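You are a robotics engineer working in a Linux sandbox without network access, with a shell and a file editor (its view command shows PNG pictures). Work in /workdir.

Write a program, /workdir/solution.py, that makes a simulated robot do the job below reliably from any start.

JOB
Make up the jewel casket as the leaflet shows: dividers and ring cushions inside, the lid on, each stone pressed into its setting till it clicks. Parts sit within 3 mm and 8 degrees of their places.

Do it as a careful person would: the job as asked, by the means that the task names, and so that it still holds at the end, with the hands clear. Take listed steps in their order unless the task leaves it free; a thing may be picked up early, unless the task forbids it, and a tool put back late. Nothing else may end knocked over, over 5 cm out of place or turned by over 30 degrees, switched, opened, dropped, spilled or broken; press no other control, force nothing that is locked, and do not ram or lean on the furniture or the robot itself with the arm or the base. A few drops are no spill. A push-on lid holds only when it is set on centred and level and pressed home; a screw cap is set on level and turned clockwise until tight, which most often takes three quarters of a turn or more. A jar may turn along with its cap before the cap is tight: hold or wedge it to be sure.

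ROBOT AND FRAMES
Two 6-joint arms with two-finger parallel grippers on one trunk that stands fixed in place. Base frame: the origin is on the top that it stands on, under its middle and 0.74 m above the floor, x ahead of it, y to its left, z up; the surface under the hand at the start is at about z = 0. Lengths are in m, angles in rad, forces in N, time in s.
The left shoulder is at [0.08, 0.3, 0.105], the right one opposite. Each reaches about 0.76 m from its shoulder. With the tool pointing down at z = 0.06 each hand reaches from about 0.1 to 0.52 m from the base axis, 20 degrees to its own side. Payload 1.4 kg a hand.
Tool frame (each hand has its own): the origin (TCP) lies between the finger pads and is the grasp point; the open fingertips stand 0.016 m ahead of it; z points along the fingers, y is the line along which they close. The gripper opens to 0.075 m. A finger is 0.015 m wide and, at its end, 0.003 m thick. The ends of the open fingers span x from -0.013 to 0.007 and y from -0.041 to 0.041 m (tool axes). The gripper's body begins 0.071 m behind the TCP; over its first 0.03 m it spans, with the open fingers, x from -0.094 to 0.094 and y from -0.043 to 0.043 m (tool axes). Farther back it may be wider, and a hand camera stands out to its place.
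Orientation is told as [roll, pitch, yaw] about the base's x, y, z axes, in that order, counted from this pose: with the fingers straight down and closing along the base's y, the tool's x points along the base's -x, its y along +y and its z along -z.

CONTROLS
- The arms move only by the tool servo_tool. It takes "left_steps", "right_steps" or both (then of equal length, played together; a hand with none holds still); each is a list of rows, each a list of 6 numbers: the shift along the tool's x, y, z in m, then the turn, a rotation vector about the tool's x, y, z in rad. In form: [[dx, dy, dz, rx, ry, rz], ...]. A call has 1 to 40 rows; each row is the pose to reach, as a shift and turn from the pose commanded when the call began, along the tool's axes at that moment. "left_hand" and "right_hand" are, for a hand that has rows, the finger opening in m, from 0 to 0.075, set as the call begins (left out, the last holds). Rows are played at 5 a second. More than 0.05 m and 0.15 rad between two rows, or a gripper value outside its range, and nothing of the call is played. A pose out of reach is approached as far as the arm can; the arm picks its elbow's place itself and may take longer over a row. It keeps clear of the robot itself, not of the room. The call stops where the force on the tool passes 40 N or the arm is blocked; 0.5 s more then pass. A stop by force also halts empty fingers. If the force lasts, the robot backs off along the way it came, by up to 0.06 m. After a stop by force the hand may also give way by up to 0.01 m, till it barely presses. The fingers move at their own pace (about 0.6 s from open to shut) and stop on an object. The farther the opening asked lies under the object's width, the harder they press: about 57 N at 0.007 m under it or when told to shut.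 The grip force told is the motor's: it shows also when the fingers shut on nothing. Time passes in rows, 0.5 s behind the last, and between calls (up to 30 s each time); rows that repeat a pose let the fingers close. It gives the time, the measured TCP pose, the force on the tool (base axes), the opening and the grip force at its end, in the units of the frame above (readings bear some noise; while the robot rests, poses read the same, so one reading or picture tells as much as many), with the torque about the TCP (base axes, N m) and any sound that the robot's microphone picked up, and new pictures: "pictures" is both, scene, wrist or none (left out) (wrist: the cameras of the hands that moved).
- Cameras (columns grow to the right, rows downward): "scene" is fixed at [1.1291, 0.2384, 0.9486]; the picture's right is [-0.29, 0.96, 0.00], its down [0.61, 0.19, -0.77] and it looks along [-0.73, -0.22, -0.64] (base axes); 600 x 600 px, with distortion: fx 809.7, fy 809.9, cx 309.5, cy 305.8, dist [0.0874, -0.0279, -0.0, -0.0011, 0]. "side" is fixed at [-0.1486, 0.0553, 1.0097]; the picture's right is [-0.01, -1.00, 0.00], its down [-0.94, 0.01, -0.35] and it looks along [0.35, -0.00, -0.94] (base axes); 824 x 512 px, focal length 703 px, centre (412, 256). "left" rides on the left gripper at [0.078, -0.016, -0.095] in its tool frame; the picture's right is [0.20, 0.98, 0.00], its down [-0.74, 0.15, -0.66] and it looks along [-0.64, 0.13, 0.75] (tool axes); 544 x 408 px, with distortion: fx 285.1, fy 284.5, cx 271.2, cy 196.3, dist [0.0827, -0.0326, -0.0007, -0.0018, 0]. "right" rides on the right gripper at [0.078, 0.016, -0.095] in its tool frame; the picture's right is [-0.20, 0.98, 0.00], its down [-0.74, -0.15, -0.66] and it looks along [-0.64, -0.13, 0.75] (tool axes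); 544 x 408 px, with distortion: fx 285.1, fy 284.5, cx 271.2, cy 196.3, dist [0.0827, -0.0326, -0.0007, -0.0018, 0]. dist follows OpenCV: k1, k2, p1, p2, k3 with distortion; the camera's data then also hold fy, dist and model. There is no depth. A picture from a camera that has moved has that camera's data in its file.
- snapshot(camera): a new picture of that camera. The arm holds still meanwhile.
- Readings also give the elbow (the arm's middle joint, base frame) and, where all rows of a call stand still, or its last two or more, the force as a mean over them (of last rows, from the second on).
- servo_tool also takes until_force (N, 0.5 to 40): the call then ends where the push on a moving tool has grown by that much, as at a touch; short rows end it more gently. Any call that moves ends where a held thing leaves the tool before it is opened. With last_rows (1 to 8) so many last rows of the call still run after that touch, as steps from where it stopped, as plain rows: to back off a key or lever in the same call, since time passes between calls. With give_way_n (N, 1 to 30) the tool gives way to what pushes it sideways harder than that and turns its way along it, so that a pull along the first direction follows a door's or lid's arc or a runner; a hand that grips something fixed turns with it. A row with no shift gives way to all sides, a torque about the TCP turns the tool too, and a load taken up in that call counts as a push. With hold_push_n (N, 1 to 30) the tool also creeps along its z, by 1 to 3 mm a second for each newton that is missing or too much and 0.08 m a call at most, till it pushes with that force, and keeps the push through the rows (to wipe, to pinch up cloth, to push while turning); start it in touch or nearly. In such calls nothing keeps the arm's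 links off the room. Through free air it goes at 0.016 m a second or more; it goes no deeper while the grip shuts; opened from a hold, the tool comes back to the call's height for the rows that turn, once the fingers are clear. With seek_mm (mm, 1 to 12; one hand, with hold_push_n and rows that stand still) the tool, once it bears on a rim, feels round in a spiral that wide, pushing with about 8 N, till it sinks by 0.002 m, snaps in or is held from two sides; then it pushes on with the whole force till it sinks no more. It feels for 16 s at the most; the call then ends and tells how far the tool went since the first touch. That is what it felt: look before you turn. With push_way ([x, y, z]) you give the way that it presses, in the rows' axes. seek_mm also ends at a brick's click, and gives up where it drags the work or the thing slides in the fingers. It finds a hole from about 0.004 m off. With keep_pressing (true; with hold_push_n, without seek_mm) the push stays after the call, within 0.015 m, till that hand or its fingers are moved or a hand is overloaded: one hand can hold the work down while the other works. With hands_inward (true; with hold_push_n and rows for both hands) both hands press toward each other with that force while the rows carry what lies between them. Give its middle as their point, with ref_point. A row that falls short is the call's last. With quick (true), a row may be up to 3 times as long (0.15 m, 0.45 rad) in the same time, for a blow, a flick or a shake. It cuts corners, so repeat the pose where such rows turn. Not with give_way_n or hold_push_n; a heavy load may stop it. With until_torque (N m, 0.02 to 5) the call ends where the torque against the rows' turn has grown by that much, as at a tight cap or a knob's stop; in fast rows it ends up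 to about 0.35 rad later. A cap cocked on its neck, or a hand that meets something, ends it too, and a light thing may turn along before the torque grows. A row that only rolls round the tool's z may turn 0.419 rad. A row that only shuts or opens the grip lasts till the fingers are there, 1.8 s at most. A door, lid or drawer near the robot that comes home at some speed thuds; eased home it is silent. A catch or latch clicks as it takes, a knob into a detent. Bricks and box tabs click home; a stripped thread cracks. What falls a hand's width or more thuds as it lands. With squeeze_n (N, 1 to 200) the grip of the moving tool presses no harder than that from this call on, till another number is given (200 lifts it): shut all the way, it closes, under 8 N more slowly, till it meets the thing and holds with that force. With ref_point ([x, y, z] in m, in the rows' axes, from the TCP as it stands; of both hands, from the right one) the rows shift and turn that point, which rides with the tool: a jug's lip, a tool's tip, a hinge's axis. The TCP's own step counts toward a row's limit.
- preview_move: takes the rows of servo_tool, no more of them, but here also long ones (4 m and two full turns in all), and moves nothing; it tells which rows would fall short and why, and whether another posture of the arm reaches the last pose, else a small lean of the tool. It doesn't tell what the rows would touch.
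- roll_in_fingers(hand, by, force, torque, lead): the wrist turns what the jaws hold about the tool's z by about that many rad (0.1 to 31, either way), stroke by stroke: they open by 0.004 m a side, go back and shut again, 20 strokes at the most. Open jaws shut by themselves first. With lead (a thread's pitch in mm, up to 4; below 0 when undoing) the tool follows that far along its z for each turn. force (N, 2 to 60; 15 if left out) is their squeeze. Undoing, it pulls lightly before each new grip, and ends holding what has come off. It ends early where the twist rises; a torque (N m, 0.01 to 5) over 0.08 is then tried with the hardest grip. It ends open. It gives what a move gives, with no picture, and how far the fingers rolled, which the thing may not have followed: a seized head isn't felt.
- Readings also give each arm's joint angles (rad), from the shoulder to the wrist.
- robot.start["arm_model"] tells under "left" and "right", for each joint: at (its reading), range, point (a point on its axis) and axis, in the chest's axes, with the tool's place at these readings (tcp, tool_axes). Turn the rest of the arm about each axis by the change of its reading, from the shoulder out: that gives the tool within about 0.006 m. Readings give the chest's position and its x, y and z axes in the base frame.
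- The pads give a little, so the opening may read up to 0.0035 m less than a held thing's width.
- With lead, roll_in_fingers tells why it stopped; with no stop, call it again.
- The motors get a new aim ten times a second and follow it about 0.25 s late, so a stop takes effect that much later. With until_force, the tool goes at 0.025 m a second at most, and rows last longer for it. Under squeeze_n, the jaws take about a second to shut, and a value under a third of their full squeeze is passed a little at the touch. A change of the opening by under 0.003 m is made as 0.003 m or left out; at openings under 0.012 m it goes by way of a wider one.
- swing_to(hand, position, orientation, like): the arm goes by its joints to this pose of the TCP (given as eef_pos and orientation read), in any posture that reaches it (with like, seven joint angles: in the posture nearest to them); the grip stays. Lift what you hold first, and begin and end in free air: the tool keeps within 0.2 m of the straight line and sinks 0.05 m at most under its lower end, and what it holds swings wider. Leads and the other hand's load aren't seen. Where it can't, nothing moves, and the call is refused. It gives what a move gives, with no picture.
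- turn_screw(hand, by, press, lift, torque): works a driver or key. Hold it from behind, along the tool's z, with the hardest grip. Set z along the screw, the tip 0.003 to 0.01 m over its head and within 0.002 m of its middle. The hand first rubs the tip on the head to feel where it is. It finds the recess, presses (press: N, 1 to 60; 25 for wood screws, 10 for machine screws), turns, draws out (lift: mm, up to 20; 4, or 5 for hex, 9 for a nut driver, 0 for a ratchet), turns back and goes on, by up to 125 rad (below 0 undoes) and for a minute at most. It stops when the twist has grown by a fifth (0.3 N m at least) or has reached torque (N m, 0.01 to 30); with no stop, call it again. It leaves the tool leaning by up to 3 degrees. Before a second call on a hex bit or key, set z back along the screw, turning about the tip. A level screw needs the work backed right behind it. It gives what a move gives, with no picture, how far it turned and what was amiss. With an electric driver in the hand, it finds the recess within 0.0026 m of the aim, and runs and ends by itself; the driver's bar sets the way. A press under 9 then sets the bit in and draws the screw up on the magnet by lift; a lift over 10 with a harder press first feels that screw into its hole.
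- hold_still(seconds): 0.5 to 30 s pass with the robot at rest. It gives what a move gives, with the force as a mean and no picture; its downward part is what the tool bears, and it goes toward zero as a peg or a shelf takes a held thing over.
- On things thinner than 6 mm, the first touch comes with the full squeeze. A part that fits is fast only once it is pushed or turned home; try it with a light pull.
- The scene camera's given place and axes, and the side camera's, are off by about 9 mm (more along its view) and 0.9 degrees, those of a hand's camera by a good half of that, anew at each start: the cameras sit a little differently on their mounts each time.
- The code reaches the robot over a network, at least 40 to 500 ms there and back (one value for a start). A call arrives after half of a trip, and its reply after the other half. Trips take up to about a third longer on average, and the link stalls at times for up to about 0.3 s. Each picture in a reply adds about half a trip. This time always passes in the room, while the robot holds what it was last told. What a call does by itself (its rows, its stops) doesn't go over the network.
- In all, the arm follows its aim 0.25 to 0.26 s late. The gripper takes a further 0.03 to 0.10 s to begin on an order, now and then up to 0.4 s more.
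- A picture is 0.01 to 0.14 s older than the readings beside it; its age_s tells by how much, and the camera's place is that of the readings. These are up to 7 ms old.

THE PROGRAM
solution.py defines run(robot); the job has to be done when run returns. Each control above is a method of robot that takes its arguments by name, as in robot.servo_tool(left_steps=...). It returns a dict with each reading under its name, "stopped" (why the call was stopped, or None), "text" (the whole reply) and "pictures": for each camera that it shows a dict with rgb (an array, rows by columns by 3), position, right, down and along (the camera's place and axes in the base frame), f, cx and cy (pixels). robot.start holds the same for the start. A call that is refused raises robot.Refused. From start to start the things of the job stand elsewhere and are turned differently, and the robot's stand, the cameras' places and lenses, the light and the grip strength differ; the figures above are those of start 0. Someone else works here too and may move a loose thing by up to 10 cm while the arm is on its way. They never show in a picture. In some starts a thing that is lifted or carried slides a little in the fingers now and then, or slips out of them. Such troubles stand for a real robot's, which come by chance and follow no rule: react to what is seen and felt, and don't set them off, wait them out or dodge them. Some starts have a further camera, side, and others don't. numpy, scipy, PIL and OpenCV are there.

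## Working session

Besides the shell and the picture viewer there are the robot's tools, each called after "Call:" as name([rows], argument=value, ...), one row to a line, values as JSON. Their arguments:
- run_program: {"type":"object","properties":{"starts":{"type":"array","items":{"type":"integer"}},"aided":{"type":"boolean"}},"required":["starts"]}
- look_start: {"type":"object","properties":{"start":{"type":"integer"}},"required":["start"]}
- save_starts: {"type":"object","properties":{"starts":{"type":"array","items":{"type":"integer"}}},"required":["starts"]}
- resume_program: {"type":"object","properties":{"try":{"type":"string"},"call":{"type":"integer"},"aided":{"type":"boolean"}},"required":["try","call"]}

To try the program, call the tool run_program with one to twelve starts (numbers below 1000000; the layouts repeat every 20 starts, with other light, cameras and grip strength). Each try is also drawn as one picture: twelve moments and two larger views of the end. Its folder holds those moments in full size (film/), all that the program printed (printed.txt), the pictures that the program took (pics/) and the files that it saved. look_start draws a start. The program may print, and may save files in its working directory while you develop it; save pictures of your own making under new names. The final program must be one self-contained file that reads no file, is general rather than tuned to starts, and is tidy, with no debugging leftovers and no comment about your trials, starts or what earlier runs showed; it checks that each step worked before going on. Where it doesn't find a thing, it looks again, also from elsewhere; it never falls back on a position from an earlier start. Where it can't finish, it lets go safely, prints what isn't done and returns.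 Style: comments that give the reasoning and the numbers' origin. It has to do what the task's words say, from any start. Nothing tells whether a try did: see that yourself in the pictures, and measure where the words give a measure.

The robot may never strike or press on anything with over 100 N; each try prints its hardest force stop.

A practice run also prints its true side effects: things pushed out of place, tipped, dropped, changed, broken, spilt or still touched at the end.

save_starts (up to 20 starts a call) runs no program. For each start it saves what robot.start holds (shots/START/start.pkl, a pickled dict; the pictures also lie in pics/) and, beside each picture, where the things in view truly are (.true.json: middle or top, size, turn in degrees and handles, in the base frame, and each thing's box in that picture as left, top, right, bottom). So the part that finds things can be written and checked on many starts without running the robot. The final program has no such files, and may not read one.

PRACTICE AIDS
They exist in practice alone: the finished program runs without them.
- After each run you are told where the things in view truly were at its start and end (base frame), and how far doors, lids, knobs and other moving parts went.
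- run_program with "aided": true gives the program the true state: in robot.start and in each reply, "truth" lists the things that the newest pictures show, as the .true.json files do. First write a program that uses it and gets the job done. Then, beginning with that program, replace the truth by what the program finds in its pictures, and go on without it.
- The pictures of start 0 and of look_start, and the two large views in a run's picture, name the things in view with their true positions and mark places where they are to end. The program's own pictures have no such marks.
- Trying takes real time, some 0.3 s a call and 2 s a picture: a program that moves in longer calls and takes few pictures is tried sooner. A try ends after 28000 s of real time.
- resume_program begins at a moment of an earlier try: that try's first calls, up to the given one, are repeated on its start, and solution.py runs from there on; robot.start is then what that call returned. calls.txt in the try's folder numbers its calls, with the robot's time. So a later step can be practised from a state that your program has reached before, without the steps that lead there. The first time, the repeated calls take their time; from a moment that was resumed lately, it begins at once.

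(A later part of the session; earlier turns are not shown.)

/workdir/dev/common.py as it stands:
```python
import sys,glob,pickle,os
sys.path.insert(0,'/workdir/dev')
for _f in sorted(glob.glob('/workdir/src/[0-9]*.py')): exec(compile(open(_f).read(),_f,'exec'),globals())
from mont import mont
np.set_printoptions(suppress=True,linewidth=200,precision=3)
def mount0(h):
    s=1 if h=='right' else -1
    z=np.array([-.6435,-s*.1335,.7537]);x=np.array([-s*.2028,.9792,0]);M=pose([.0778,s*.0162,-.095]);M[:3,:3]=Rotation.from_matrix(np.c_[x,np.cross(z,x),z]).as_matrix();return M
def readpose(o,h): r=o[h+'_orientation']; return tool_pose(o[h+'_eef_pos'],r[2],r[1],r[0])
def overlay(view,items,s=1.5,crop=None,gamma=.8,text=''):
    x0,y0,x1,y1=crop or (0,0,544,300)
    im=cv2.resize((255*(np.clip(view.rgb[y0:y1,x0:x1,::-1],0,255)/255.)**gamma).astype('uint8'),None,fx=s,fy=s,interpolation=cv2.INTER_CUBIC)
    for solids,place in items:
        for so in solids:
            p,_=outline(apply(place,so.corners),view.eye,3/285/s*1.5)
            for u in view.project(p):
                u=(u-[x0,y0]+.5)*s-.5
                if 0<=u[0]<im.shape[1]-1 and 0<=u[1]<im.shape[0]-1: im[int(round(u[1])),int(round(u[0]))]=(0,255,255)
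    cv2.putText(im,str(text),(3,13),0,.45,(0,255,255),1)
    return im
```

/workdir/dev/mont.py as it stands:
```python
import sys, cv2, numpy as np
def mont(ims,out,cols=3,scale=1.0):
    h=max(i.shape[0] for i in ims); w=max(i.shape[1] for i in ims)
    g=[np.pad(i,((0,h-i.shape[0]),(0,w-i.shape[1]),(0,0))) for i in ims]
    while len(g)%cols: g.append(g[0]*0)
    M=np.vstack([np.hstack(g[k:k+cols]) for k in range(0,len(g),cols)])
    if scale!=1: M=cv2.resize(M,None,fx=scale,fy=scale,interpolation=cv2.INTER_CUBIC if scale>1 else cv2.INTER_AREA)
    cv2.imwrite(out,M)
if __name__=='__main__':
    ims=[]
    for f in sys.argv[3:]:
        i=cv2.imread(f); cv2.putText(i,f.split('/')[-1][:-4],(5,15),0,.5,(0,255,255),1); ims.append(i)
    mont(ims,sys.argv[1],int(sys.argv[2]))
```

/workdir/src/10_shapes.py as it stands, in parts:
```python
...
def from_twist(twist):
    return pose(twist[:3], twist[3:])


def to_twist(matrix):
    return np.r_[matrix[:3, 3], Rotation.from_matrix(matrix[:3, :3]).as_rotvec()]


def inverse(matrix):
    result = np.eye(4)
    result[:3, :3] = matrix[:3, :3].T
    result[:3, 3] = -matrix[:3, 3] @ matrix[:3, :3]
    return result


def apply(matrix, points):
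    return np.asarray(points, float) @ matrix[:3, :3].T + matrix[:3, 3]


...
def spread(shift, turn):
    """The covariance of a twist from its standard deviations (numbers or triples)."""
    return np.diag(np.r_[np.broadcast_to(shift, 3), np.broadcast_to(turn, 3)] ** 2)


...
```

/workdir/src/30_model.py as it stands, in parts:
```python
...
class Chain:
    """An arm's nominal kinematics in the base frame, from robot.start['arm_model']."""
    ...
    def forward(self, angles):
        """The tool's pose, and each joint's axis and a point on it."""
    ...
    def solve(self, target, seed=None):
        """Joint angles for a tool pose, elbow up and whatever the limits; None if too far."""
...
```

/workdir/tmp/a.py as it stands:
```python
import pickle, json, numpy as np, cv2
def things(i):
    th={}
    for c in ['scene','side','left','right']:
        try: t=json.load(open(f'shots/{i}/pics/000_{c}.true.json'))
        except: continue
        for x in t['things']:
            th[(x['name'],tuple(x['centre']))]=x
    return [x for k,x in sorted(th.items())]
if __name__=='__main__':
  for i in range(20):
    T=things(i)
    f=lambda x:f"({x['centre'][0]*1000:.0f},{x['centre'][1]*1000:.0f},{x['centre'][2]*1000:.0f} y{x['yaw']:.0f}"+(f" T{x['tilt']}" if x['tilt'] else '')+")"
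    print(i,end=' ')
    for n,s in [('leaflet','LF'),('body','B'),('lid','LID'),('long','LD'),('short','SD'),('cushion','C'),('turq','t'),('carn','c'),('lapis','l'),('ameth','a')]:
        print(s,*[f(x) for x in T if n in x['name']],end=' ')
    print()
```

```bash
cd /workdir; time python3 dev/poses.py; python3 tmp/a.py; cat dev/e1.py
```

```text
start0 left 26 / 26 share [0.79 0.87] dq [ 2.2 -2.6  3.  -3.9  1.7  4.6] mount [-2.5  2.2  6. ]
start0 right 26 / 26 share [0.79 0.88] dq [ 1.2 -1.6  2.3 -3.2 -0.7  1.8] mount [-0.1 -2.8 -7.4]
start10 left 14 / 15 share [0.83 0.87] dq [-0.8  1.  -0.   1.3  0.5  1.9] mount [-1.4 -1.1  1.6]
start10 right 13 / 15 share [0.83 0.9 ] dq [-0.9  2.2 -1.5  1.8 -0.6 -1.6] mount [-4.6 -3.   3.1]
start15 left 15 / 15 share [0.8  0.86] dq [ 0.7 -1.   1.6 -2.   0.1  0.5] mount [ 7.2  4.2 -1.3]
start15 right 12 / 15 share [0.76 0.94] dq [-0.7 -0.3  1.2 -0.9 -1.9  0. ] mount [ 0.2 -1.7  4.2]
start3 left 14 / 15 share [0.75 0.84] dq [ 0.7 -0.5  1.1 -1.7  0.1 -1.2] mount [-3.1 -2.3  5.2]
start3 right 11 / 15 share [0.4  0.48] dq [-0.5 -0.2  0.9 -1.1 -2.5 -3.9] mount [ 3.3  1.9 -8.1]
start4 left 15 / 15 share [0.78 0.83] dq [-0.4  0.4  0.1  0.2 -0.2 -0.5] mount [ 7.  -4.9 15.7]
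start4 right 14 / 15 share [0.74 0.93] dq [-0.2  1.  -0.6  0.8  1.4  0.5] mount [-1.6  1.7 -7.3]
start5 left 14 / 15 share [0.74 0.86] dq [-0.7  1.7 -1.2  2.2  2.1  0.1] mount [-0.  -0.7  1.4]
start5 right 14 / 15 share [0.78 0.92] dq [ 0.2 -1.   1.3 -1.7 -0.5 -0.1] mount [ 2.1  1.  -3.5]
0 LF (511,33,133 y-90) B LID (317,-148,27 y165) LD (180,202,23 y-90) SD (275,137,23 y0) (275,192,23 y0) C (319,340,10 y5) (373,263,22 y162) t (120,4,7 y-2) (171,-193,19 y-165) (334,15,19 y-134) (390,-327,7 y124) c (116,-94,7 y39) (164,-317,7 y158) l (252,-278,19 y-131) (357,-276,19 y-128) a (431,-275,8 y-115 T90) 
1 LF (572,-146,133 y-93) B LID (377,-273,27 y-90) LD (230,102,23 y-90) SD (325,37,23 y0) (325,92,23 y0) C (248,209,22 y103) (299,134,22 y-121) t (240,-32,19 y163) (246,-380,19 y-165) (247,-84,19 y-97) (295,-283,19 y122) c (163,-336,7 y-80) (209,-396,19 y-52) l (298,-193,19 y-177) (404,-365,19 y179) a (299,-237,19 y136) 
2 LF B (315,2,29 y-90) LID (377,-173,27 y-90) LD (230,202,23 y-90) SD (325,137,23 y0) (325,192,23 y0) C (266,325,18 y162 T41) (450,314,18 y87 T36) t (146,-176,7 y-80 T90) (193,-241,19 y-16) (342,94,19 y124) (388,-69,19 y-176) c (220,-49,19 y149) (250,-335,7 y60) l (308,-147,19 y89) (405,-283,19 y-161) a (490,-281,7 y177) 
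3 LF B (315,-48,29 y-90) LID (377,-223,27 y-90) LD (230,152,23 y-90) SD (325,87,23 y0) (325,142,23 y0) C (271,278,16 y-174 T26) (439,223,22 y-42) t (206,-39,19 y0) (227,20,19 y-95) (234,-357,19 y-155) (389,8,19 y5) c (157,-253,7 y166) (314,-336,19 y61) l (346,-322,19 y99) (388,-74,19 y119) a (413,-334,19 y-156) 
4 LF B (315,2,29 y-90) LID (377,-173,27 y-90) LD (230,202,23 y-90) SD (325,137,23 y0) (325,192,23 y0) C (176,270,18 y-106 T30) (395,253,22 y27) t (146,-203,7 y-80) (234,-25,19 y53) (259,-324,7 y69) (266,-132,19 y-113) c (200,53,19 y51) (396,-327,7 y-69 T90) l (301,-324,7 y124) (348,-337,7 y5 T180) a (445,-315,7 y-147) 
5 LF (523,-64,133 y-90) B LID (384,-433,23 y16 T12) LD (180,102,23 y-90) SD (275,37,23 y0) (275,92,23 y0) C (222,201,22 y-115) (384,226,18 y-50 T20) t (126,-355,7 y74) (144,20,19 y-163) (187,-422,7 y-169) (258,-323,19 y68) c (126,-133,7 y105) (245,-390,19 y-122) l (213,-378,19 y-83) (338,-73,19 y-174) a (156,-424,7 y-47) 
6 LF (555,42,133 y-91) B LID (377,-173,27 y-90) LD (230,202,23 y-90) SD (325,137,23 y0) (325,192,23 y0) C (287,299,22 y76) (377,300,22 y-102) t (149,218,7 y20) (163,-253,7 y-24) (390,46,19 y7) (393,-323,7 y61) c (178,-91,7 y-61 T90) (343,-331,7 y52) l (280,-123,19 y-90) (412,-272,19 y-129) a (326,-294,19 y-108) 
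7 LF B LID (331,-373,27 y-135) LD (230,2,23 y-90) SD (325,-63,23 y0) (325,-8,23 y0) C (176,91,18 y71 T35) (415,139,14 y151 T15) t (197,-424,19 y-22) (218,-202,19 y-174) (365,-544,7 y-2 T90) (373,-480,19 y-130) c (165,-197,7 y-100) (437,-533,7 y90) l (265,-526,7 y50) a (336,-480,19 y-113) 
8 LF B (315,2,29 y-90) LID (377,-173,27 y-90) LD (230,202,23 y-90) SD (325,137,23 y0) (325,192,23 y0) C (283,297,22 y31) (353,300,22 y93) t (160,-93,7 y94) (213,-190,19 y117) (260,-317,7 y-73) (301,-231,19 y-77) c (153,18,7 y72) (314,-280,19 y-54) l (421,-270,19 y-89) a (407,-303,19 y167) 
9 LF (527,-48,133 y-87) B LID (309,-203,27 y96) LD (180,152,23 y-90) SD (275,87,23 y0) (275,142,23 y0) C (246,242,22 y136) (354,189,22 y-47) t (124,-56,7 y-70) (183,-225,19 y2) (217,-377,7 y-56) (230,-269,19 y-74) c (170,-44,19 y-10) (172,-384,7 y-48) l (274,-325,19 y142) (277,59,19 y140) a (380,-410,7 y72) 
10 LF B (315,-98,29 y-90) LID (377,-273,27 y-90) LD (230,102,23 y-90) SD (325,37,23 y0) (325,92,23 y0) C (372,206,22 y174) (452,149,18 y-12 T25) t (147,-268,7 y180) (228,1,19 y140) (287,-427,7 y-132) (329,-447,7 y180 T90) c (168,-185,7 y48) (410,-434,7 y-143) l (284,-194,19 y-135) (389,11,19 y85) a (468,-388,8 y161 T136) 
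11 LF B LID (380,-360,27 y85) LD (230,2,23 y-90) SD (325,-63,23 y0) (325,-8,23 y0) C (200,111,22 y-91) (402,104,22 y-32) t (181,-209,7 y-13) (231,-505,19 y-17) (236,-373,19 y-41) (398,-524,7 y120) c (177,-133,7 y-90 T90) (301,-433,19 y-14) l (262,-432,19 y162) (301,-320,19 y-89) a (420,-470,19 y53) 
12 LF B (315,2,29 y-90) LID (377,-173,27 y-90) LD (230,202,23 y-90) SD (325,137,23 y0) (325,192,23 y0) C (302,284,22 y-46) (411,336,16 y56 T21) t (144,-224,7 y-4) (158,-141,7 y-16) (309,-96,19 y104) (379,-285,19 y-91) c (160,-3,7 y-66) (390,-318,12 y93 T44) l (217,-336,7 y-176) (308,-189,19 y41) a (285,-334,7 y90) 
13 LF B (315,52,29 y-90) LID (386,-123,27 y-114) LD (230,252,23 y-90) SD (325,187,23 y0) (325,242,23 y0) C (274,321,22 y21) (434,353,22 y13) t (163,73,7 y8) (234,-8,19 y-166) (296,-254,19 y-147) (393,-247,19 y21) c (229,104,19 y-178) (269,-71,19 y-13) l (269,-169,19 y-163) (429,-279,7 y-178) a (201,-275,7 y130) 
14 LF (569,-76,133 y-95) B LID (377,-273,27 y-90) LD (230,102,23 y-90) SD (325,37,23 y0) (325,92,23 y0) C (356,169,22 y-124) (368,240,10 y-149) t (156,-219,7 y146) (170,-93,7 y-33) (223,-384,19 y-35) (255,-437,7 y21) c (156,-342,7 y106) (202,-427,7 y-12) l (349,-398,19 y82) (388,-406,19 y-104) a (283,-291,19 y-156) 
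15 LF B (315,2,29 y-90) LID (377,-173,27 y-90) LD (230,202,23 y-90) SD (325,137,23 y0) (325,192,23 y0) C (264,330,16 y12 T26) (410,321,18 y-171 T31) t (164,-230,7 y-30) (175,-102,7 y17) (208,-284,19 y27) (405,-306,19 y-134) c (150,-85,7 y120 T90) (358,-340,7 y-28 T90) l (208,-333,7 y51) (314,-298,19 y-5) a (261,-175,19 y-87) 
16 LF (521,-123,133 y-91) B LID (327,-273,27 y-90) LD (180,102,23 y-90) SD (275,37,23 y0) (275,92,23 y0) C (294,195,22 y-122) (401,175,18 y-5 T28) t (143,-189,19 y159) (169,-130,19 y14) (223,-192,19 y118) (259,-273,19 y18) c (185,-191,19 y92) (366,-430,7 y38) l (164,-405,19 y-117) (190,-435,7 y-83) a (325,-395,19 y77) 
17 LF B (315,2,29 y-90) LID (377,-173,27 y-90) LD (230,202,23 y-90) SD (325,137,23 y0) (325,192,23 y0) C (224,321,19 y46 T24) (387,252,22 y-2) t (197,-202,19 y16) (220,-21,19 y-65) (384,-287,19 y-109) (425,-299,19 y-147) c (158,-156,7 y-152) (260,-241,19 y41) l (342,-328,7 y132) (433,-262,19 y-99) a (330,-294,19 y-5) 
18 LF B (315,2,29 y-90) LID (377,-173,27 y-90) LD (230,202,23 y-90) SD (325,137,23 y0) (325,192,23 y0) C (300,277,22 y-54) (387,336,16 y132 T15) t (197,-185,19 y178) (221,31,19 y86) (284,-213,19 y170) (411,-325,7 y155) c (179,10,7 y-94 T90) (269,-264,19 y11) l (260,-102,19 y77) (359,-265,19 y149) a (338,-331,7 y26) 
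19 LF B (265,52,29 y-90) LID (327,-123,27 y-90) LD (180,252,23 y-90) SD (275,187,23 y0) (275,242,23 y0) C (277,389,10 y102) (384,335,22 y110) t (127,-76,7 y89 T90) (154,-24,19 y75) (252,-275,7 y29 T132) (270,-227,19 y26) c (105,177,7 y-177) (225,158,19 y-4) l (259,-105,19 y-177) (343,-282,7 y175) a (309,-273,7 y-13) 
def run(robot):
    x=X(robot); rng=np.random.default_rng(int(abs(robot.start['left_eef_pos'][2])*1e4))
    c=np.array(truth(robot.start,'long')[0]['centre'])+[.085,-.2,0]
    for h,sg in (('left',1),('right',-1)):
        K=Kin(robot.start['arm_model'][h])
        x.go(h,pose([.27,sg*.30,.15],[0,-.1,0]),pictures='wrist',tag='rand')
        x.call('servo_tool','gap',**{h+'_steps':[[0]*6]*4,h+'_hand':.0},pictures='wrist')
        x.call('servo_tool','gap',**{h+'_steps':[[0]*6]*4,h+'_hand':.02},pictures='wrist')
        x.call('servo_tool','gap',**{h+'_steps':[[0]*6]*4,h+'_hand':.075},pictures='wrist')
        n=0
        while n<14:
            p=c+[rng.uniform(-.07,.05),sg*rng.uniform(-.04,.22),0]; p[2]=rng.uniform(.085,.15)
            az=np.arctan2(p[1]-sg*.3,p[0]-.06)
            T=pose(p,[rng.normal(0,.12),rng.normal(.0,.15),az+rng.uniform(-1.3,1.3)])
            if not K.ik(T)[1] or p[1]*sg<-.1: continue
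            n+=1
            o=x.go(h,T,tag='rand',pictures='wrist')
        x.go(h,pose([.25,sg*.36,.15],[0,-.1,0]))
    if abs(c[0]-.315)<.01 and abs(c[1]+.048)<.01:
        x.go('left',pose([.27,.14,.13],[0,-.6,-1.57]))
        x.go('right',pose([.27,-.06,.11],[0,0,0]),right_hand=.014)
        x.go('left',pose([.27,.04,.13],[0,-.6,-1.57]),pictures='both',tag='grip')
        x.go('left',pose([.29,.12,.16],[0,-.7,-1.57]),pictures='both',tag='grip')
        x.go('right',pose([.27,-.06,.11],[0,0,1.57]),right_hand=.014)
        x.go('left',pose([.27,.12,.16],[0,-.7,-1.57]),pictures='both',tag='grip')
        x.go('right',pose([.27,-.06,.11],[0,0,-1.2]),right_hand=.014)
        x.go('left',pose([.27,.09,.13],[0,-.6,-1.57]),pictures='both',tag='grip')
    x.save()
real	0m30.546s
user	0m30.118s
sys	0m0.388s
```

View /workdir/start0/pics/000_scene.png

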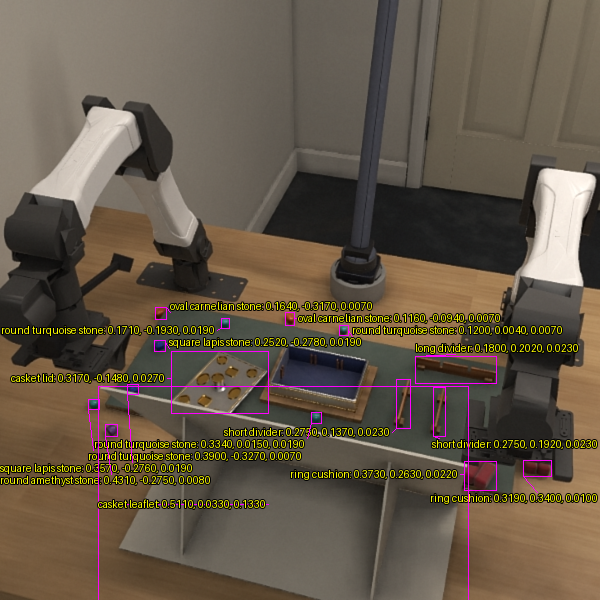

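```bash
cd /workdir; cat > dev/err2.py <<'EOF'
from common import *
from scipy.optimize import least_squares
P=pickle.load(open('tmp/poses.pkl','rb'))
def grav(ch,q):
    F,A,Pt=ch.forward(q)
    ms=[(1,1.15,(Pt[1]+Pt[2])/2),(2,.7,Pt[2]*.45+Pt[3]*.55),(3,.45,Pt[4]),(4,.37,Pt[5]),(5,.75,apply(F,[-.035,0,-.1]))]
    return np.array([sum(A[j]@np.cross(p-Pt[j],[0,0,-9.81*m]) for i,m,p in ms if i>=j) for j in range(6)])
if __name__=='__main__':
 for name,use in (('offs',[]),('flex',['flex']),('flex+base',['flex','base']),('flex+base+dir',['flex','base','dir']),('f+b+play',['flex','base','play']),('f+b+gain',['flex','base','gain'])):
  print('==',name);R=[];V=[]
  for key,(am,B,Mt,res) in P.items():
    if key==('start3','right'): continue
    ch=Chain(am,np.array([0,0,.105]));Q=np.array([r[0] for r in res]);TQ=np.array([grav(ch,q) for q in Q]);DIR=np.sign(np.diff(Q,axis=0,prepend=Q[:1]))
    Ws=[np.linalg.cholesky(np.linalg.inv(r[2]+spread(.0005,.002))).T for r in res]
    sig=np.r_[[.05]*6,[.001,.001,.002,.005,.005,.005],np.array([.003]*3+[.003]*3)*(1 if 'base' in use else 1e-3),np.array([0.001,5,5,5,5,0.001])*.001*(1 if 'flex' in use else 1e-3),[.01 if 'dir' in use else 1e-6]*6,[.01 if 'play' in use else 1e-6]*6,[.02 if 'gain' in use else 1e-6]*6]
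    def rr(u):
        v=u*sig
        return [to_twist(r[1]@inverse(B@from_twist(v[12:18])@ch.forward(q+v[:6]+v[18:24]*t+v[24:30]*d+v[30:36]*np.tanh(t/.05)+v[36:42]*(q-Q.mean(0)))[0]@Mt@from_twist(v[6:12]))) for r,q,t,d in zip(res,Q,TQ,DIR)]
    s=least_squares(lambda u:np.r_[np.concatenate([W@r for W,r in zip(Ws,rr(u))]),u],np.zeros(42),loss='soft_l1',f_scale=2,max_nfev=12);v=s.x*sig
    r=np.array(rr(s.x));tc=np.array([apply(B@ch.forward(q)[0],[0,0,0]) for q in Q]);rt=r[:,:3]+np.cross(r[:,3:],tc)
    R.append(np.c_[rt*1e3,r[:,3:]/DEG]);V.append(v)
    if name=='flex+base': print(key,'dq',(v[:6]/DEG).round(1),'base',(v[12:15]*1e3).round(1),(v[15:18]/DEG).round(2),'flex',(v[19:23]/DEG).round(2),'mount',(v[6:9]*1e3).round(1),(v[9:12]/DEG).round(2))
  R=np.vstack(R);V=np.array(V);print('resid',(1.48*np.median(abs(R),0)).round(2),'rms',np.sqrt((R**2).mean(0)).round(2))
  for n,a in(('flex',18),('dir',24),('play',30),('gain',36)):
    if n in use: print(n,(V[:,a:a+6].mean(0)/DEG).round(2),(V[:,a:a+6].std(0)/DEG).round(2))
EOF
time python3 dev/err2.py
cat > dev/fric.py <<'EOF'
from common import *
from err2 import grav
from scipy.optimize import least_squares
for f in ['runs/003_start0','runs/004_start0','runs/005_start4','runs/005_start15']:
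  L=pickle.load(open(f+'/log.pkl','rb'));st=L[0][2]
  for h in('left','right'):
    ch=Chain(st['arm_model'][h],np.array([0,0,.105]));S=[(k[h+'_steps'][-1],o) for n,k,o in L if h+'_steps' in k]
    if len(S)<10: continue
    Q=np.array([ch.solve(readpose(o,h),np.array(o[h+'_joint angles'])[JOINTS]) for r,o in S]);TQ=np.array([grav(ch,q) for q in Q])
    def cmd(v):
        T=readpose(st,h)@from_twist(v);out=[]
        for (r,o),q in zip(S,Q): T=T@from_twist(np.array(r));out.append(ch.solve(T,q))
        return np.array(out)
    DIR=np.sign(np.diff(Q,axis=0,prepend=Q[:1]));mv=np.abs(np.diff(Q,axis=0,prepend=Q[:1]))>.003
    def res(v,show=False):
        E=cmd(v)-Q;o=[]
        for j in range(6):
            A=np.c_[TQ[:,j] if 0<j<5 else 0*TQ[:,j],DIR[:,j]][mv[:,j]];c=np.linalg.lstsq(A,E[mv[:,j],j],rcond=None)[0];o.append(E[mv[:,j],j]-A@c)
            if show: print('  j',j,'sag/Nm %.4f fric %.4f resid %.4f  tq %.2f'%(*c,o[-1].std(),TQ[:,j].mean()),'all range',np.percentile(E[:,j],[5,95]).round(4))
        return np.concatenate(o)
    s=least_squares(res,np.zeros(6),x_scale=.01,diff_step=None,jac='3-point',max_nfev=8);print(f,h,len(S),s.x.round(4));res(s.x,True)
EOF
time python3 dev/fric.py
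```

```text
== offs
resid [1.03 1.34 1.2  0.29 0.2  0.19] rms [1.12 1.62 1.34 0.29 0.26 0.19]
== flex
resid [0.84 1.22 0.7  0.22 0.19 0.2 ] rms [0.93 1.49 0.81 0.26 0.21 0.19]
flex [-0.    0.09  0.16  0.51  0.27 -0.  ] [0.   0.11 0.15 0.18 0.58 0.  ]
== flex+base
('start0', 'left') dq [ 0.7 -1.1 -0.  -3.2  1.5  3. ] base [-11.6   0.2  -0.5] [-0.15 -0.2   0.08] flex [0.1  0.11 0.51 0.81] mount [-0.1  0.4  0.4] [-0.15 -0.08 -0.09]
('start0', 'right') dq [-0.4  0.1 -0.  -2.7 -1.4  0.2] base [-9.6 -1.4 -2.3] [-0.15 -0.77 -0.1 ] flex [0.05 0.01 0.44 0.41] mount [0.1 0.4 0.6] [0.16 0.19 0.15]
('start10', 'left') dq [-0.1 -0.9  1.   1.6  0.3  2.7] base [ 8.8 -0.  -3.8] [ 0.16 -0.56 -0.09] flex [ 0.08 -0.    0.53 -0.13] mount [ 0.2 -1.1  1.8] [-0.03 -0.18 -0.24]
('start10', 'right') dq [-0.3  0.5  1.4  1.5 -0.8 -1. ] base [12.8 -0.4 -3.5] [-0.18 -0.94  0.09] flex [ 0.02 -0.1   0.79  0.32] mount [-0.5  0.4 -0.1] [0.22 0.14 0.25]
('start15', 'left') dq [ 0.1 -0.6  0.7 -1.8 -0.3 -0.1] base [-1.2 -0.7 -2.4] [-0.09 -0.79  0.02] flex [0.09 0.07 0.22 0.55] mount [-0.1  1.3 -0.2] [-0.06  0.04  0.02]
('start15', 'right') dq [-0.8 -0.6 -0.2 -0.1 -2.5  0. ] base [ 2.5 -1.7 -5.2] [-0.12 -0.9   0.03] flex [0.1  0.11 0.57 0.18] mount [-0.   0.3  1.5] [0.03 0.1  0.09]
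('start3', 'left') dq [ 0.2 -0.7 -0.3 -0.9  0.1 -1.8] base [-1.6 -2.4 -2.9] [-0.05 -0.43  0.02] flex [0.09 0.13 0.45 0.28] mount [0.4 0.  0.9] [-0.22 -0.25 -0.3 ]
('start4', 'left') dq [ 0.  -0.5 -0.1  0.2 -0.4 -0. ] base [ 5.8  0.3 -1.2] [ 0.02 -0.37 -0.07] flex [0.06 0.21 0.42 0.34] mount [ 0.2  0.3 -0.1] [-0.17 -0.01 -0.05]
('start4', 'right') dq [ 0.1 -1.   0.6  0.6  1.3  0.8] base [ 6.3  2.3 -1.1] [-0.12 -0.21  0.08] flex [0.08 0.12 0.8  0.14] mount [-0.1 -0.3  1. ] [-0.32  0.12  0.16]
('start5', 'left') dq [ 0.2 -1.1 -0.2  3.2  2.   1.1] base [11.4 -3.5 -8.7] [-0.03 -0.28 -0.11] flex [0.12 0.04 0.41 0.49] mount [-0.1  1.1 -0.6] [-0.18 -0.22 -0.18]
('start5', 'right') dq [-0.2 -0.5  1.1 -1.8 -0.6 -0.5] base [-2.5  0.1 -0.3] [-0.08 -0.49 -0.04] flex [ 0.07 -0.02  0.58  0.23] mount [0.1 0.7 0.9] [-0.03  0.2   0.16]
resid [0.49 0.51 0.38 0.12 0.11 0.2 ] rms [0.5  0.53 0.42 0.14 0.13 0.17]
flex [0.   0.08 0.06 0.52 0.33 0.  ] [0.   0.03 0.08 0.16 0.23 0.  ]
== flex+base+dir
resid [0.39 0.37 0.34 0.12 0.11 0.1 ] rms [0.4  0.44 0.41 0.13 0.12 0.11]
flex [0.   0.06 0.07 0.45 0.24 0.  ] [0.   0.02 0.08 0.14 0.17 0.  ]
dir [-0.1  -0.02 -0.01 -0.02 -0.05 -0.06] [0.04 0.01 0.03 0.03 0.03 0.03]
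== f+b+play
resid [0.46 0.52 0.37 0.11 0.11 0.18] rms [0.47 0.52 0.39 0.12 0.13 0.16]
flex [ 0.    0.08  0.04  0.32  0.   -0.  ] [0.   0.02 0.09 0.15 0.07 0.  ]
play [ 0.   -0.02  0.02  0.15  0.1   0.31] [0.   0.02 0.03 0.05 0.06 0.3 ]
== f+b+gain
resid [0.46 0.44 0.34 0.12 0.12 0.15] rms [0.5  0.51 0.4  0.13 0.12 0.16]
flex [-0.    0.03  0.1   0.41  0.02  0.  ] [0.   0.06 0.07 0.11 0.06 0.  ]
gain [-0.3   0.1  -0.11 -0.27 -0.6  -0.03] [0.25 0.29 0.24 0.2  0.24 0.05]
real	2m3.081s
user	3m6.174s
sys	0m0.088s
Traceback (most recent call last):
  File "/workdir/dev/fric.py", line 21, in <module>
    s=least_squares(res,np.zeros(6),x_scale=.01,diff_step=None,jac='3-point',max_nfev=8);print(f,h,len(S),s.x.round(4));res(s.x,True)
  File "/workdir/dev/fric.py", line 16, in res
    E=cmd(v)-Q;o=[]
      ~~~^^^
  File "/workdir/dev/fric.py", line 13, in cmd
    return np.array(out)
           ~~~~~~~~^^^^^
ValueError: setting an array element with a sequence. The requested array has an inhomogeneous shape after 1 dimensions. The detected shape was (11,) + inhomogeneous part.

real	0m0.901s
user	0m0.761s
sys	0m0.157s
```

```bash
cd /workdir; sed -i "s/for f in \['runs\/003_start0',/for f in [/; s/out.append(ch.solve(T,q))/x=ch.solve(T,q);out.append(q if x is None else x)/" dev/fric.py; time python3 dev/fric.py; python3 - <<'EOF'
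import pickle
L=pickle.load(open('/workdir/runs/003_start0/log.pkl','rb'))
for n,k,o in L[:14]:
    print(n,{a:(b[-1] if 'steps' in a else b) for a,b in k.items()},o.get('stopped'))
print(L[3][2]['text']); print(L[0][2]['arm_model']['left'])
print({k:v for k,v in L[0][2]['pictures']['left'].items() if k!='rgb'})
EOF
```

```text
runs/004_start0 left 65 [-0.001 -0.     0.001  0.    -0.001 -0.001]
  j 0 sag/Nm 0.0000 fric 0.0022 resid 0.0033  tq 0.00 all range [-0.004  0.004]
  j 1 sag/Nm 0.0004 fric 0.0017 resid 0.0037  tq 7.46 all range [-0.003  0.008]
  j 2 sag/Nm -0.0008 fric 0.0025 resid 0.0056  tq 4.96 all range [-0.011  0.004]
  j 3 sag/Nm 0.0093 fric 0.0014 resid 0.0037  tq 0.14 all range [-0.004  0.006]
  j 4 sag/Nm -0.0050 fric 0.0021 resid 0.0029  tq 0.03 all range [-0.004  0.004]
  j 5 sag/Nm 0.0000 fric 0.0028 resid 0.0042  tq -0.00 all range [-0.007  0.008]
runs/004_start0 right 75 [-0.001  0.    -0.001 -0.003 -0.003 -0.   ]
  j 0 sag/Nm 0.0000 fric 0.0011 resid 0.0026  tq 0.00 all range [-0.004  0.004]
  j 1 sag/Nm 0.0000 fric 0.0026 resid 0.0039  tq 7.66 all range [-0.009  0.006]
  j 2 sag/Nm -0.0006 fric 0.0028 resid 0.0048  tq 5.00 all range [-0.011  0.005]
  j 3 sag/Nm 0.0003 fric 0.0016 resid 0.0037  tq 0.19 all range [-0.007  0.005]
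  j 4 sag/Nm -0.0114 fric 0.0022 resid 0.0026  tq 0.00 all range [-0.005  0.006]
  j 5 sag/Nm 0.0000 fric 0.0028 resid 0.0034  tq 0.00 all range [-0.006  0.005]
runs/005_start4 left 19 [ 0.001  0.001  0.     0.     0.    -0.003]
  j 0 sag/Nm 0.0000 fric 0.0030 resid 0.0024  tq 0.00 all range [-0.006  0.004]
  j 1 sag/Nm -0.0006 fric 0.0033 resid 0.0022  tq 5.90 all range [-0.01  0.  ]
  j 2 sag/Nm 0.0011 fric 0.0011 resid 0.0039  tq 5.06 all range [-0.004  0.011]
  j 3 sag/Nm -0.0037 fric 0.0013 resid 0.0022  tq 0.24 all range [-0.005  0.009]
  j 4 sag/Nm -0.0027 fric 0.0033 resid 0.0024  tq -0.01 all range [-0.006  0.005]
  j 5 sag/Nm 0.0000 fric 0.0017 resid 0.0029  tq 0.00 all range [-0.004  0.006]
runs/005_start4 right 19 [-0.001  0.001 -0.    -0.004 -0.004  0.001]
  j 0 sag/Nm 0.0000 fric 0.0004 resid 0.0023  tq 0.00 all range [-0.006  0.003]
  j 1 sag/Nm 0.0003 fric 0.0029 resid 0.0035  tq 6.34 all range [-0.004  0.009]
  j 2 sag/Nm -0.0011 fric 0.0016 resid 0.0067  tq 5.04 all range [-0.016  0.   ]
  j 3 sag/Nm -0.0142 fric -0.0008 resid 0.0036  tq 0.22 all range [-0.009  0.005]
  j 4 sag/Nm -0.0001 fric 0.0027 resid 0.0024  tq -0.02 all range [-0.007  0.005]
  j 5 sag/Nm 0.0000 fric 0.0028 resid 0.0018  tq 0.00 all range [-0.006  0.005]
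runs/005_start15 left 19 [ 0.001  0.001  0.    -0.001  0.004 -0.003]
  j 0 sag/Nm 0.0000 fric 0.0023 resid 0.0044  tq 0.00 all range [-0.006  0.008]
  j 1 sag/Nm -0.0004 fric 0.0034 resid 0.0050  tq 5.93 all range [-0.011  0.006]
  j 2 sag/Nm 0.0012 fric 0.0018 resid 0.0057  tq 5.01 all range [-0.003  0.02 ]
  j 3 sag/Nm -0.0052 fric 0.0003 resid 0.0039  tq 0.20 all range [-0.008  0.003]
  j 4 sag/Nm -0.0020 fric 0.0029 resid 0.0020  tq -0.00 all range [-0.005  0.004]
  j 5 sag/Nm 0.0000 fric 0.0011 resid 0.0029  tq 0.00 all range [-0.004  0.005]
runs/005_start15 right 19 [-0.002  0.001 -0.002 -0.009 -0.009  0.002]
  j 0 sag/Nm 0.0000 fric 0.0013 resid 0.0031  tq 0.00 all range [-0.004  0.005]
  j 1 sag/Nm -0.0002 fric 0.0041 resid 0.0062  tq 6.32 all range [-0.012  0.011]
  j 2 sag/Nm -0.0023 fric 0.0060 resid 0.0090  tq 5.09 all range [-0.024  0.004]
  j 3 sag/Nm -0.0006 fric -0.0021 resid 0.0060  tq 0.28 all range [-0.009  0.009]
  j 4 sag/Nm -0.0594 fric -0.0009 resid 0.0042  tq 0.01 all range [-0.011  0.003]
  j 5 sag/Nm 0.0000 fric 0.0034 resid 0.0039  tq -0.00 all range [-0.006  0.012]
start {} None
servo_tool: {'pictures': 'wrist', 'left_steps': [0.068344358988239, -0.01708853725426482, -0.07766505320281648, -0.004924155239703419, -0.42599910709596406, 0.0010649999864908066]} None
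servo_tool: {'pictures': 'wrist', 'left_steps': [-0.10306201552744201, -0.11066954468840462, -0.06455255869353689, 0.00043648681580461866, -0.09699999191413043, 0.0009001464946993481]} None
servo_tool: {'pictures': 'wrist', 'left_steps': [-0.07294534187503038, -0.028143035487574467, 0.01903041387569035, -0.0029999277496303186, -0.016999987249875302, 2.5499999999815963e-05]} None
servo_tool: {'pictures': 'wrist', 'left_steps': [-0.06600053030117246, -0.10502160962769237, 0.015950909415221586, -0.00394915697575858, -0.011002631325842968, -0.0017439202057588578]} None
servo_tool: {'pictures': 'wrist', 'left_steps': [-0.07014318954549105, -0.17661691350119932, 0.018650973853801198, -0.005433001553902169, -0.004005264821315167, -0.0026276184755404776]} None
servo_tool: {'pictures': 'wrist', 'left_steps': [-0.06855718461891523, -0.26820448835392524, 0.020323259185897575, -0.013926436695863761, 0.004978909752879709, -0.003535493383537009]} None
servo_tool: {'pictures': 'wrist', 'left_steps': [-0.001025916203544932, -0.25846971233693716, 0.07329996794272316, -0.012964074625292836, 0.005989418074421289, -0.0017882639896665583]} None
servo_tool: {'pictures': 'wrist', 'left_steps': [-0.0028672871077527707, -0.11441313679573097, 0.05566707099536554, -0.006999978999953101, 0.005999975499950584, -2.0999999999896966e-05]} None
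servo_tool: {'pictures': 'wrist', 'left_steps': [-0.0034106633815871707, 0.08070823994864781, 0.030598813370602867, -0.006443530645053669, 0.0039934163995479985, -0.0026398637235232666]} None
servo_tool: {'pictures': 'wrist', 'left_steps': [0.07904232285971781, -0.11625955440207479, 0.048809089390923245, -0.002625846893678959, 0.015027329224618838, 0.007813182040383525]} None
servo_tool: {'pictures': 'wrist', 'left_steps': [0.057200486737525875, 0.27160423846690845, -0.09589735118240172, -0.000996630980703981, 0.20099998322740983, -0.00010049999998870504]} None
time_s: 4.8
left_eef_pos: [0.3946, 0.1852, 0.2828]
left_orientation: [-0.003, -0.489, -0.002]
left_ft_force: [-1.1, 0.3, -1.4]
left_moment: [-0.03, 0.02, -0.01]
left_finger_gap: 0.075
left_gripper_force: 0.0
left_joint angles: [0.368, 0.25, 0.0, 0.895, 1.536, 1.737, 0.328]
left_elbow: [0.1401, 0.2689, 0.3611]
left hand out of reach, approached as far as the arm can: row 1 (row 1: joint 4 at its end (1 is at the shoulder); short by 0.02 m and 0.0 rad)
right_eef_pos: [0.3977, -0.2968, 0.1246]
right_orientation: [0.003, 0.028, 0.002]
right_ft_force: [-0.5, 0.0, -0.6]
right_moment: [0.01, 0.03, 0.01]
right_finger_gap: 0.075
right_gripper_force: 0.0
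right_joint angles: [0.007, 0.461, 0.0, 1.264, 1.447, 1.567, 0.005]
right_elbow: [0.1971, -0.299, 0.3421]
left joints allow a turn about the tool's z of: [2.443, -1.745]
chest position: [0.0001, -0.0001, 0.1049]
chest axes: [[1.0, 0.0, 0.0], [0.0, 1.0, 0.0], [0.0, 0.0, 1.0]]
{'at': [0.00663, 0.44995, 0.00017, 1.29486, 1.42279, 1.56608, 0.00628], 'range': [[-2.58309, 3.01942], [-1.53589, 2.05949], [0.0, 0.0], [0.03491, 3.05433], [-1.53589, 1.53589], [0.03491, 3.10669], [-2.05949, 2.05949]], 'point': [[0.06, 0.3, -0.0409], [0.08, 0.2998, 0.0], [0.08, 0.2998, 0.0], [0.1948, 0.2991, 0.2378], [0.4465, 0.2974, 0.2544], [0.4841, 0.2972, 0.1794], [0.4437, 0.2973, 0.1452]], 'axis': [[0.0, 0.0, -1.0], [0.0066, 1.0, 0.0], [0.0, 0.0, 0.0], [0.0066, 1.0, 0.0], [0.0066, 1.0, 0.0], [0.9996, -0.0066, -0.0259], [0.026, 0.0046, 0.9997]], 'slides': [False, False, False, False, False, False, False], 'tcp': [0.3963, 0.2967, 0.0154], 'tool_axes': [[-0.9997, 0.0003, 0.026], [0.0002, 1.0, -0.0046], [-0.026, -0.0046, -0.9997]]}
{'position': array([0.321 , 0.2816, 0.217 ]), 'right': array([-0.2021,  0.9794,  0.0014]), 'down': array([0.7553, 0.155 , 0.6369]), 'along': array([ 0.6235,  0.1299, -0.771 ]), 'f': 285.1, 'cx': 271.2, 'cy': 196.3, 'fy': 284.5, 'dist': array([ 0.0827, -0.0326, -0.0007, -0.0018,  0.    ]), 'model': 'radial', 'age_s': 0.077}
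real	0m7.574s
user	0m7.436s
sys	0m0.259s
```

```bash
cd /workdir; cat > tmp/s.py <<'EOF'
import sys;sys.path.insert(0,'dev')
from common import *
L=pickle.load(open('runs/004_start0/log.pkl','rb'));st=L[0][2];h='right';ch=Chain(st['arm_model'][h],np.array([0,0,.105]))
T=readpose(st,h);prev=T
for n,k,o in L:
    if h+'_steps' in k:
        T=T@from_twist(np.array(k[h+'_steps'][-1]));R=readpose(o,h);q=ch.solve(R,np.array(o[h+'_joint angles'])[JOINTS]);qc=ch.solve(T,q)
        print(n[11:],len(k[h+'_steps']),(np.array(k[h+'_steps'][-1])*1e3).round(0),'moved',(to_twist(inverse(prev)@R)*1e3).round(1),'cmd-q',((qc-q)*1e3).round(0),'F',o[h+'_ft_force']);prev=R
EOF
python3 tmp/s.py | cut -c1-200 | sed -n '20,75p'
```

```text
rand 4 [ -36.  123.  -34. -252.   29.  133.] moved [ -36.5  120.3  -33.  -246.1   21.5  138.7] cmd-q [  1.   9. -13.   2.  -3.  -1.] F [-2.9, -4.0, -1.8]
rand 8 [ 121.  -44.   -8.  160.  -95. -846.] moved [ 120.4  -41.    -6.7  155.6  -95.5 -844.9] cmd-q [ 1. -2. -1.  4.  0. -3.] F [-0.8, -1.5, -1.7]
rand 10 [   57.  -153.   -35.  -202.   125. -1102.] moved [   56.1  -153.7   -35.4  -202.5   124.6 -1101. ] cmd-q [ 2. -1.  0.  2.  1. -2.] F [0.4, 0.8, -0.3]
rand 7 [ -44.   10.   47.  -60. -459.  600.] moved [ -43.2   11.8   45.6  -62.1 -451.7  593.8] cmd-q [-1. -0.  4. -9. -1.  2.] F [1.1, 0.6, 0.1]
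rand 9 [ -36.  -30.    9.   43.  398. -882.] moved [ -35.6  -30.9    9.5   43.5  386.5 -875.6] cmd-q [ 4.  6. -6.  5.  5. -1.] F [-0.8, -1.6, -0.7]
rand 6 [ -44.  -23.    5. -136.  -34.  665.] moved [ -43.9  -22.9    4.  -129.7  -24.7  659.7] cmd-q [-1.  4. -1. -3. -5. -0.] F [-1.2, -1.5, -2.0]
rand 3 [  58.  -75.   -7.    4. -144.  253.] moved [  56.1  -75.9   -5.1   -3.1 -137.8  256. ] cmd-q [  1. -12.  12.  -7.  -2.  -0.] F [-1.9, -1.3, -1.6]
rand 5 [ 41.  66.  -4. 293. 174. 349.] moved [ 41.1  64.9  -4.6 289.5 163.4 342.6] cmd-q [ 6. -2.  3.  3.  2. 11.] F [0.0, 0.9, -0.4]
base 3 [ -89.   20.   -4. -141.    4.  190.] moved [ -86.1   19.3   -4.8 -132.4    4.1  188.4] cmd-q [-1.  6. -3. -2. -6.  6.] F [-3.2, -3.1, -1.3]
step 1 [1. 0. 0. 0. 0. 0.] moved [-0.1  0.5  0.2  0.   1.   5. ] cmd-q [-1.  0.  4. -5. -5.  1.] F [0.9, 0.3, 0.8]
step 1 [1. 0. 0. 0. 0. 0.] moved [0. 0. 0. 0. 0. 0.] cmd-q [ 0. -4. 10. -7. -5.  2.] F [0.3, 0.1, 1.3]
step 1 [1. 0. 0. 0. 0. 0.] moved [ 1.3 -0.1  0.8 -0.   4.  -0. ] cmd-q [ 1. -6. 10. -8. -4.  3.] F [0.5, 0.8, 0.4]
step 1 [1. 0. 0. 0. 0. 0.] moved [ 0.6 -0.5  0.5  1.   1.   1. ] cmd-q [ 2. -8. 11. -8. -5.  3.] F [2.1, 2.2, 1.4]
step 1 [-1.  0.  0.  0.  0.  0.] moved [ 0.3  0.4  0.3  0.   2.  -0. ] cmd-q [ 0. -5.  5. -7. -4.  1.] F [-0.6, -0.1, -0.5]
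step 1 [-1.  0.  0.  0.  0.  0.] moved [-1.  -0.1 -0.6  1.  -4.   0. ] cmd-q [-1. -2.  3. -5. -6.  0.] F [-0.1, -1.6, 0.4]
step 1 [-1.  0.  0.  0.  0.  0.] moved [-0.5 -0.7  0.1 -2.   0.   2. ] cmd-q [ 2.  2. -3. -2. -4.  1.] F [-2.6, -1.7, -0.2]
step 1 [-1.  0.  0.  0.  0.  0.] moved [-0.6  0.8 -0.6  0.  -1.  -2. ] cmd-q [-1.  3. -2. -3. -5.  0.] F [0.0, 0.0, -0.2]
step 1 [-1.  0.  0.  0.  0.  0.] moved [-1.7  0.4  0.2 -0.   0.   2. ] cmd-q [-1.  0.  2. -4. -5. -2.] F [-2.3, -2.4, -0.9]
step 1 [-1.  0.  0.  0.  0.  0.] moved [-1.5  1.  -0.6  0.  -2.   0. ] cmd-q [-3. -2.  7. -5. -5. -4.] F [-0.5, -0.3, 0.8]
step 1 [-1.  0.  0.  0.  0.  0.] moved [-0.7 -0.2  0.2 -0.   2.  -0. ] cmd-q [-3. -2.  7. -6. -5. -4.] F [-1.6, -1.2, -1.0]
step 1 [-1.  0.  0.  0.  0.  0.] moved [-0.3 -0.1 -0.3  0.   0.   0. ] cmd-q [-3.  1.  4. -6. -5. -4.] F [-2.9, -2.9, -2.0]
step 1 [0. 1. 0. 0. 0. 0.] moved [-0.2  0.8 -0.4 -2.  -2.  -2. ] cmd-q [-2.  3.  3. -5. -3. -1.] F [-0.4, -0.2, -0.2]
step 1 [0. 1. 0. 0. 0. 0.] moved [-0.2  0.4  0.1  2.   0.  -0. ] cmd-q [-1.  2.  3. -5. -5. -0.] F [-0.7, -0.6, -0.4]
step 1 [0. 1. 0. 0. 0. 0.] moved [-0.4  0.8  0.2  0.   0.   0. ] cmd-q [-0.  1.  5. -5. -5.  1.] F [-0.8, -1.5, -0.7]
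step 1 [0. 1. 0. 0. 0. 0.] moved [0. 0. 0. 0. 0. 0.] cmd-q [ 2.  2.  2. -4. -5.  3.] F [0.0, -0.4, 0.0]
step 1 [ 0. -1.  0.  0.  0.  0.] moved [-0.3 -0.9  0.1 -2.   0.   2. ] cmd-q [ 3.  1.  3. -4. -4.  2.] F [1.6, 3.0, 0.8]
step 1 [ 0. -1.  0.  0.  0.  0.] moved [ 0.2  0.2  0.2  2.   2.  -0. ] cmd-q [-1. -2.  7. -7. -5. -2.] F [-0.4, 0.1, 0.4]
step 1 [ 0. -1.  0.  0.  0.  0.] moved [-0.2 -0.8  0.2  0.   0.   0. ] cmd-q [-1. -3.  8. -6. -5. -2.] F [0.8, 0.8, -0.2]
step 1 [ 0. -1.  0.  0.  0.  0.] moved [ 0.1 -0.3  0.2  0.   0.   0. ] cmd-q [-3. -4.  8. -6. -5. -4.] F [0.3, 0.1, -0.1]
step 1 [ 0. -1.  0.  0.  0.  0.] moved [ 0.6 -0.8  0.3  1.   3.  -0. ] cmd-q [-4. -5.  8. -8. -5. -5.] F [-0.7, -0.1, 0.0]
step 1 [ 0. -1.  0.  0.  0.  0.] moved [-0.2 -0.5  0.   0.   0.   0. ] cmd-q [-5. -6. 10. -9. -5. -6.] F [0.5, -0.2, -0.9]
step 1 [ 0. -1.  0.  0.  0.  0.] moved [ 0.3 -1.8  0.1  1.   2.  -0. ] cmd-q [ -4.  -6.   9. -10.  -5.  -4.] F [-0.1, 0.0, 0.3]
step 1 [ 0. -1.  0.  0.  0.  0.] moved [-0.6 -0.9  0.2  0.   0.   0. ] cmd-q [ -3.  -9.  12. -10.  -5.  -4.] F [0.6, 1.9, 0.5]
step 1 [0. 0. 1. 0. 0. 0.] moved [ 0.3  0.1  1.4  0.   2.  -0. ] cmd-q [ -3. -10.  11. -11.  -4.  -4.] F [0.0, -0.6, 0.6]
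step 1 [0. 0. 1. 0. 0. 0.] moved [ 0.1 -0.2  1.4  0.   0.   0. ] cmd-q [-3. -9.  9. -9. -4. -4.] F [-1.1, -0.5, -0.2]
step 1 [0. 0. 1. 0. 0. 0.] moved [ 0.3 -0.2  1.1  0.  -0.  -2. ] cmd-q [-3. -8.  6. -8. -4. -2.] F [0.7, 0.7, 0.7]
step 1 [0. 0. 1. 0. 0. 0.] moved [-0.9  0.2  0.5 -1.  -4.   2. ] cmd-q [-3. -7.  8. -6. -5. -4.] F [1.2, 0.6, 0.8]
step 1 [ 0.  0. -1.  0.  0.  0.] moved [-0.  -0.4 -0.1  0.   0.   0. ] cmd-q [-2. -7.  4. -2. -5. -3.] F [0.2, 0.9, -0.1]
step 1 [ 0.  0. -1.  0.  0.  0.] moved [ 0.4  0.  -0.2  1.   4.  -2. ] cmd-q [-2. -9.  4. -4. -4. -1.] F [-0.1, 0.8, -0.5]
step 1 [ 0.  0. -1.  0.  0.  0.] moved [-0.2 -0.2 -1.3 -3.  -5.   0. ] cmd-q [-1. -4. -2.  2. -3. -0.] F [1.9, 2.9, 0.6]
step 1 [ 0.  0. -1.  0.  0.  0.] moved [ 0.4  0.  -0.3  2.   2.  -0. ] cmd-q [-2. -5. -4.  3. -4. -1.] F [-0.1, 0.2, 0.3]
step 1 [ 0.  0. -1.  0.  0.  0.] moved [-0.7  0.  -2.  -2.  -4.   0. ] cmd-q [-1. -3. -2.  3. -4. -0.] F [-1.3, 0.8, -0.2]
step 1 [ 0.  0. -1.  0.  0.  0.] moved [ 0.1 -0.1 -1.3  0.   0.   0. ] cmd-q [-1. -2. -1.  2. -4. -0.] F [-0.5, 0.5, 0.3]
step 1 [ 0.  0. -1.  0.  0.  0.] moved [ 0.1  0.4 -0.7  1.  -0.  -1. ] cmd-q [-3. -3. -2.  3. -5. -1.] F [1.8, 2.7, 0.6]
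step 1 [ 0.  0. -1.  0.  0.  0.] moved [ 0.1 -0.4 -0.5 -0.   2.   1. ] cmd-q [-2. -4. -3.  3. -4. -1.] F [0.1, -0.2, 0.0]
gap 4 [0. 0. 0. 0. 0. 0.] moved [-0.   0.2 -0.4 -4.   1.  -1. ] cmd-q [-1. -4. -1.  2.  0.  2.] F [0.1, 0.1, -0.4]
gap 4 [0. 0. 0. 0. 0. 0.] moved [ 0.6  0.1 -1.1  0.   0.   0. ] cmd-q [-1. -1. -0. -1.  0.  1.] F [0.0, -0.1, 0.5]
gap 4 [0. 0. 0. 0. 0. 0.] moved [-0.6  0.1 -1.4 -0.  -1.   0. ] cmd-q [-1. -3.  8. -7. -0.  1.] F [0.4, -0.3, -0.8]
gap 4 [0. 0. 0. 0. 0. 0.] moved [-0.   0.2  0.5  0.  -1.  -2. ] cmd-q [-2. -3.  6. -4. -1.  2.] F [-0.1, 0.5, -0.6]
gap 4 [0. 0. 0. 0. 0. 0.] moved [-0.  -0.4  0.   0.   0.   0. ] cmd-q [-1. -2.  5. -4. -1.  3.] F [0.6, 0.3, 0.5]
gap 4 [0. 0. 0. 0. 0. 0.] moved [ 0.1  0.3 -0.   0.   0.   0. ] cmd-q [-2. -3.  5. -4. -1.  2.] F [-0.6, -0.5, -0.1]
gap 4 [0. 0. 0. 0. 0. 0.] moved [-0.3 -0.4  0.4 -0.   0.   4. ] cmd-q [-1. -3.  4. -2. -1. -0.] F [-1.1, -0.1, 0.0]
leaf 7 [ -82. -125.  -93.  143. -589.  482.] moved [ -81.3 -123.5  -91.5  136.5 -585.5  475.9] cmd-q [-1. -0. -4.  2.  7.  3.] F [-1.8, -1.2, -1.2]
leaf 2 [-49. -61. -17.   7.  -5.   4.] moved [-50.7 -61.4 -20.6   8.  -12.1  13.1] cmd-q [-0.  0.  8. -5.  4. -3.] F [-3.4, -1.1, -4.1]
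leaf 1 [ -9.  31. -13.  -1.   7.  -9.] moved [ -8.   30.4 -12.6   1.8   7.  -14.8] cmd-q [-2.  4. -1. -1. -0.  1.] F [-4.0, -2.4, -4.3]
 9 [ 227. -228.  -22.   -4.  500.    5.] moved [ 225.8 -229.7  -21.9    0.6  501.1   12.9] cmd-q [ 4. -5.  9. -3. -2. -3.] F [0.6, 0.7, 0.4]
```

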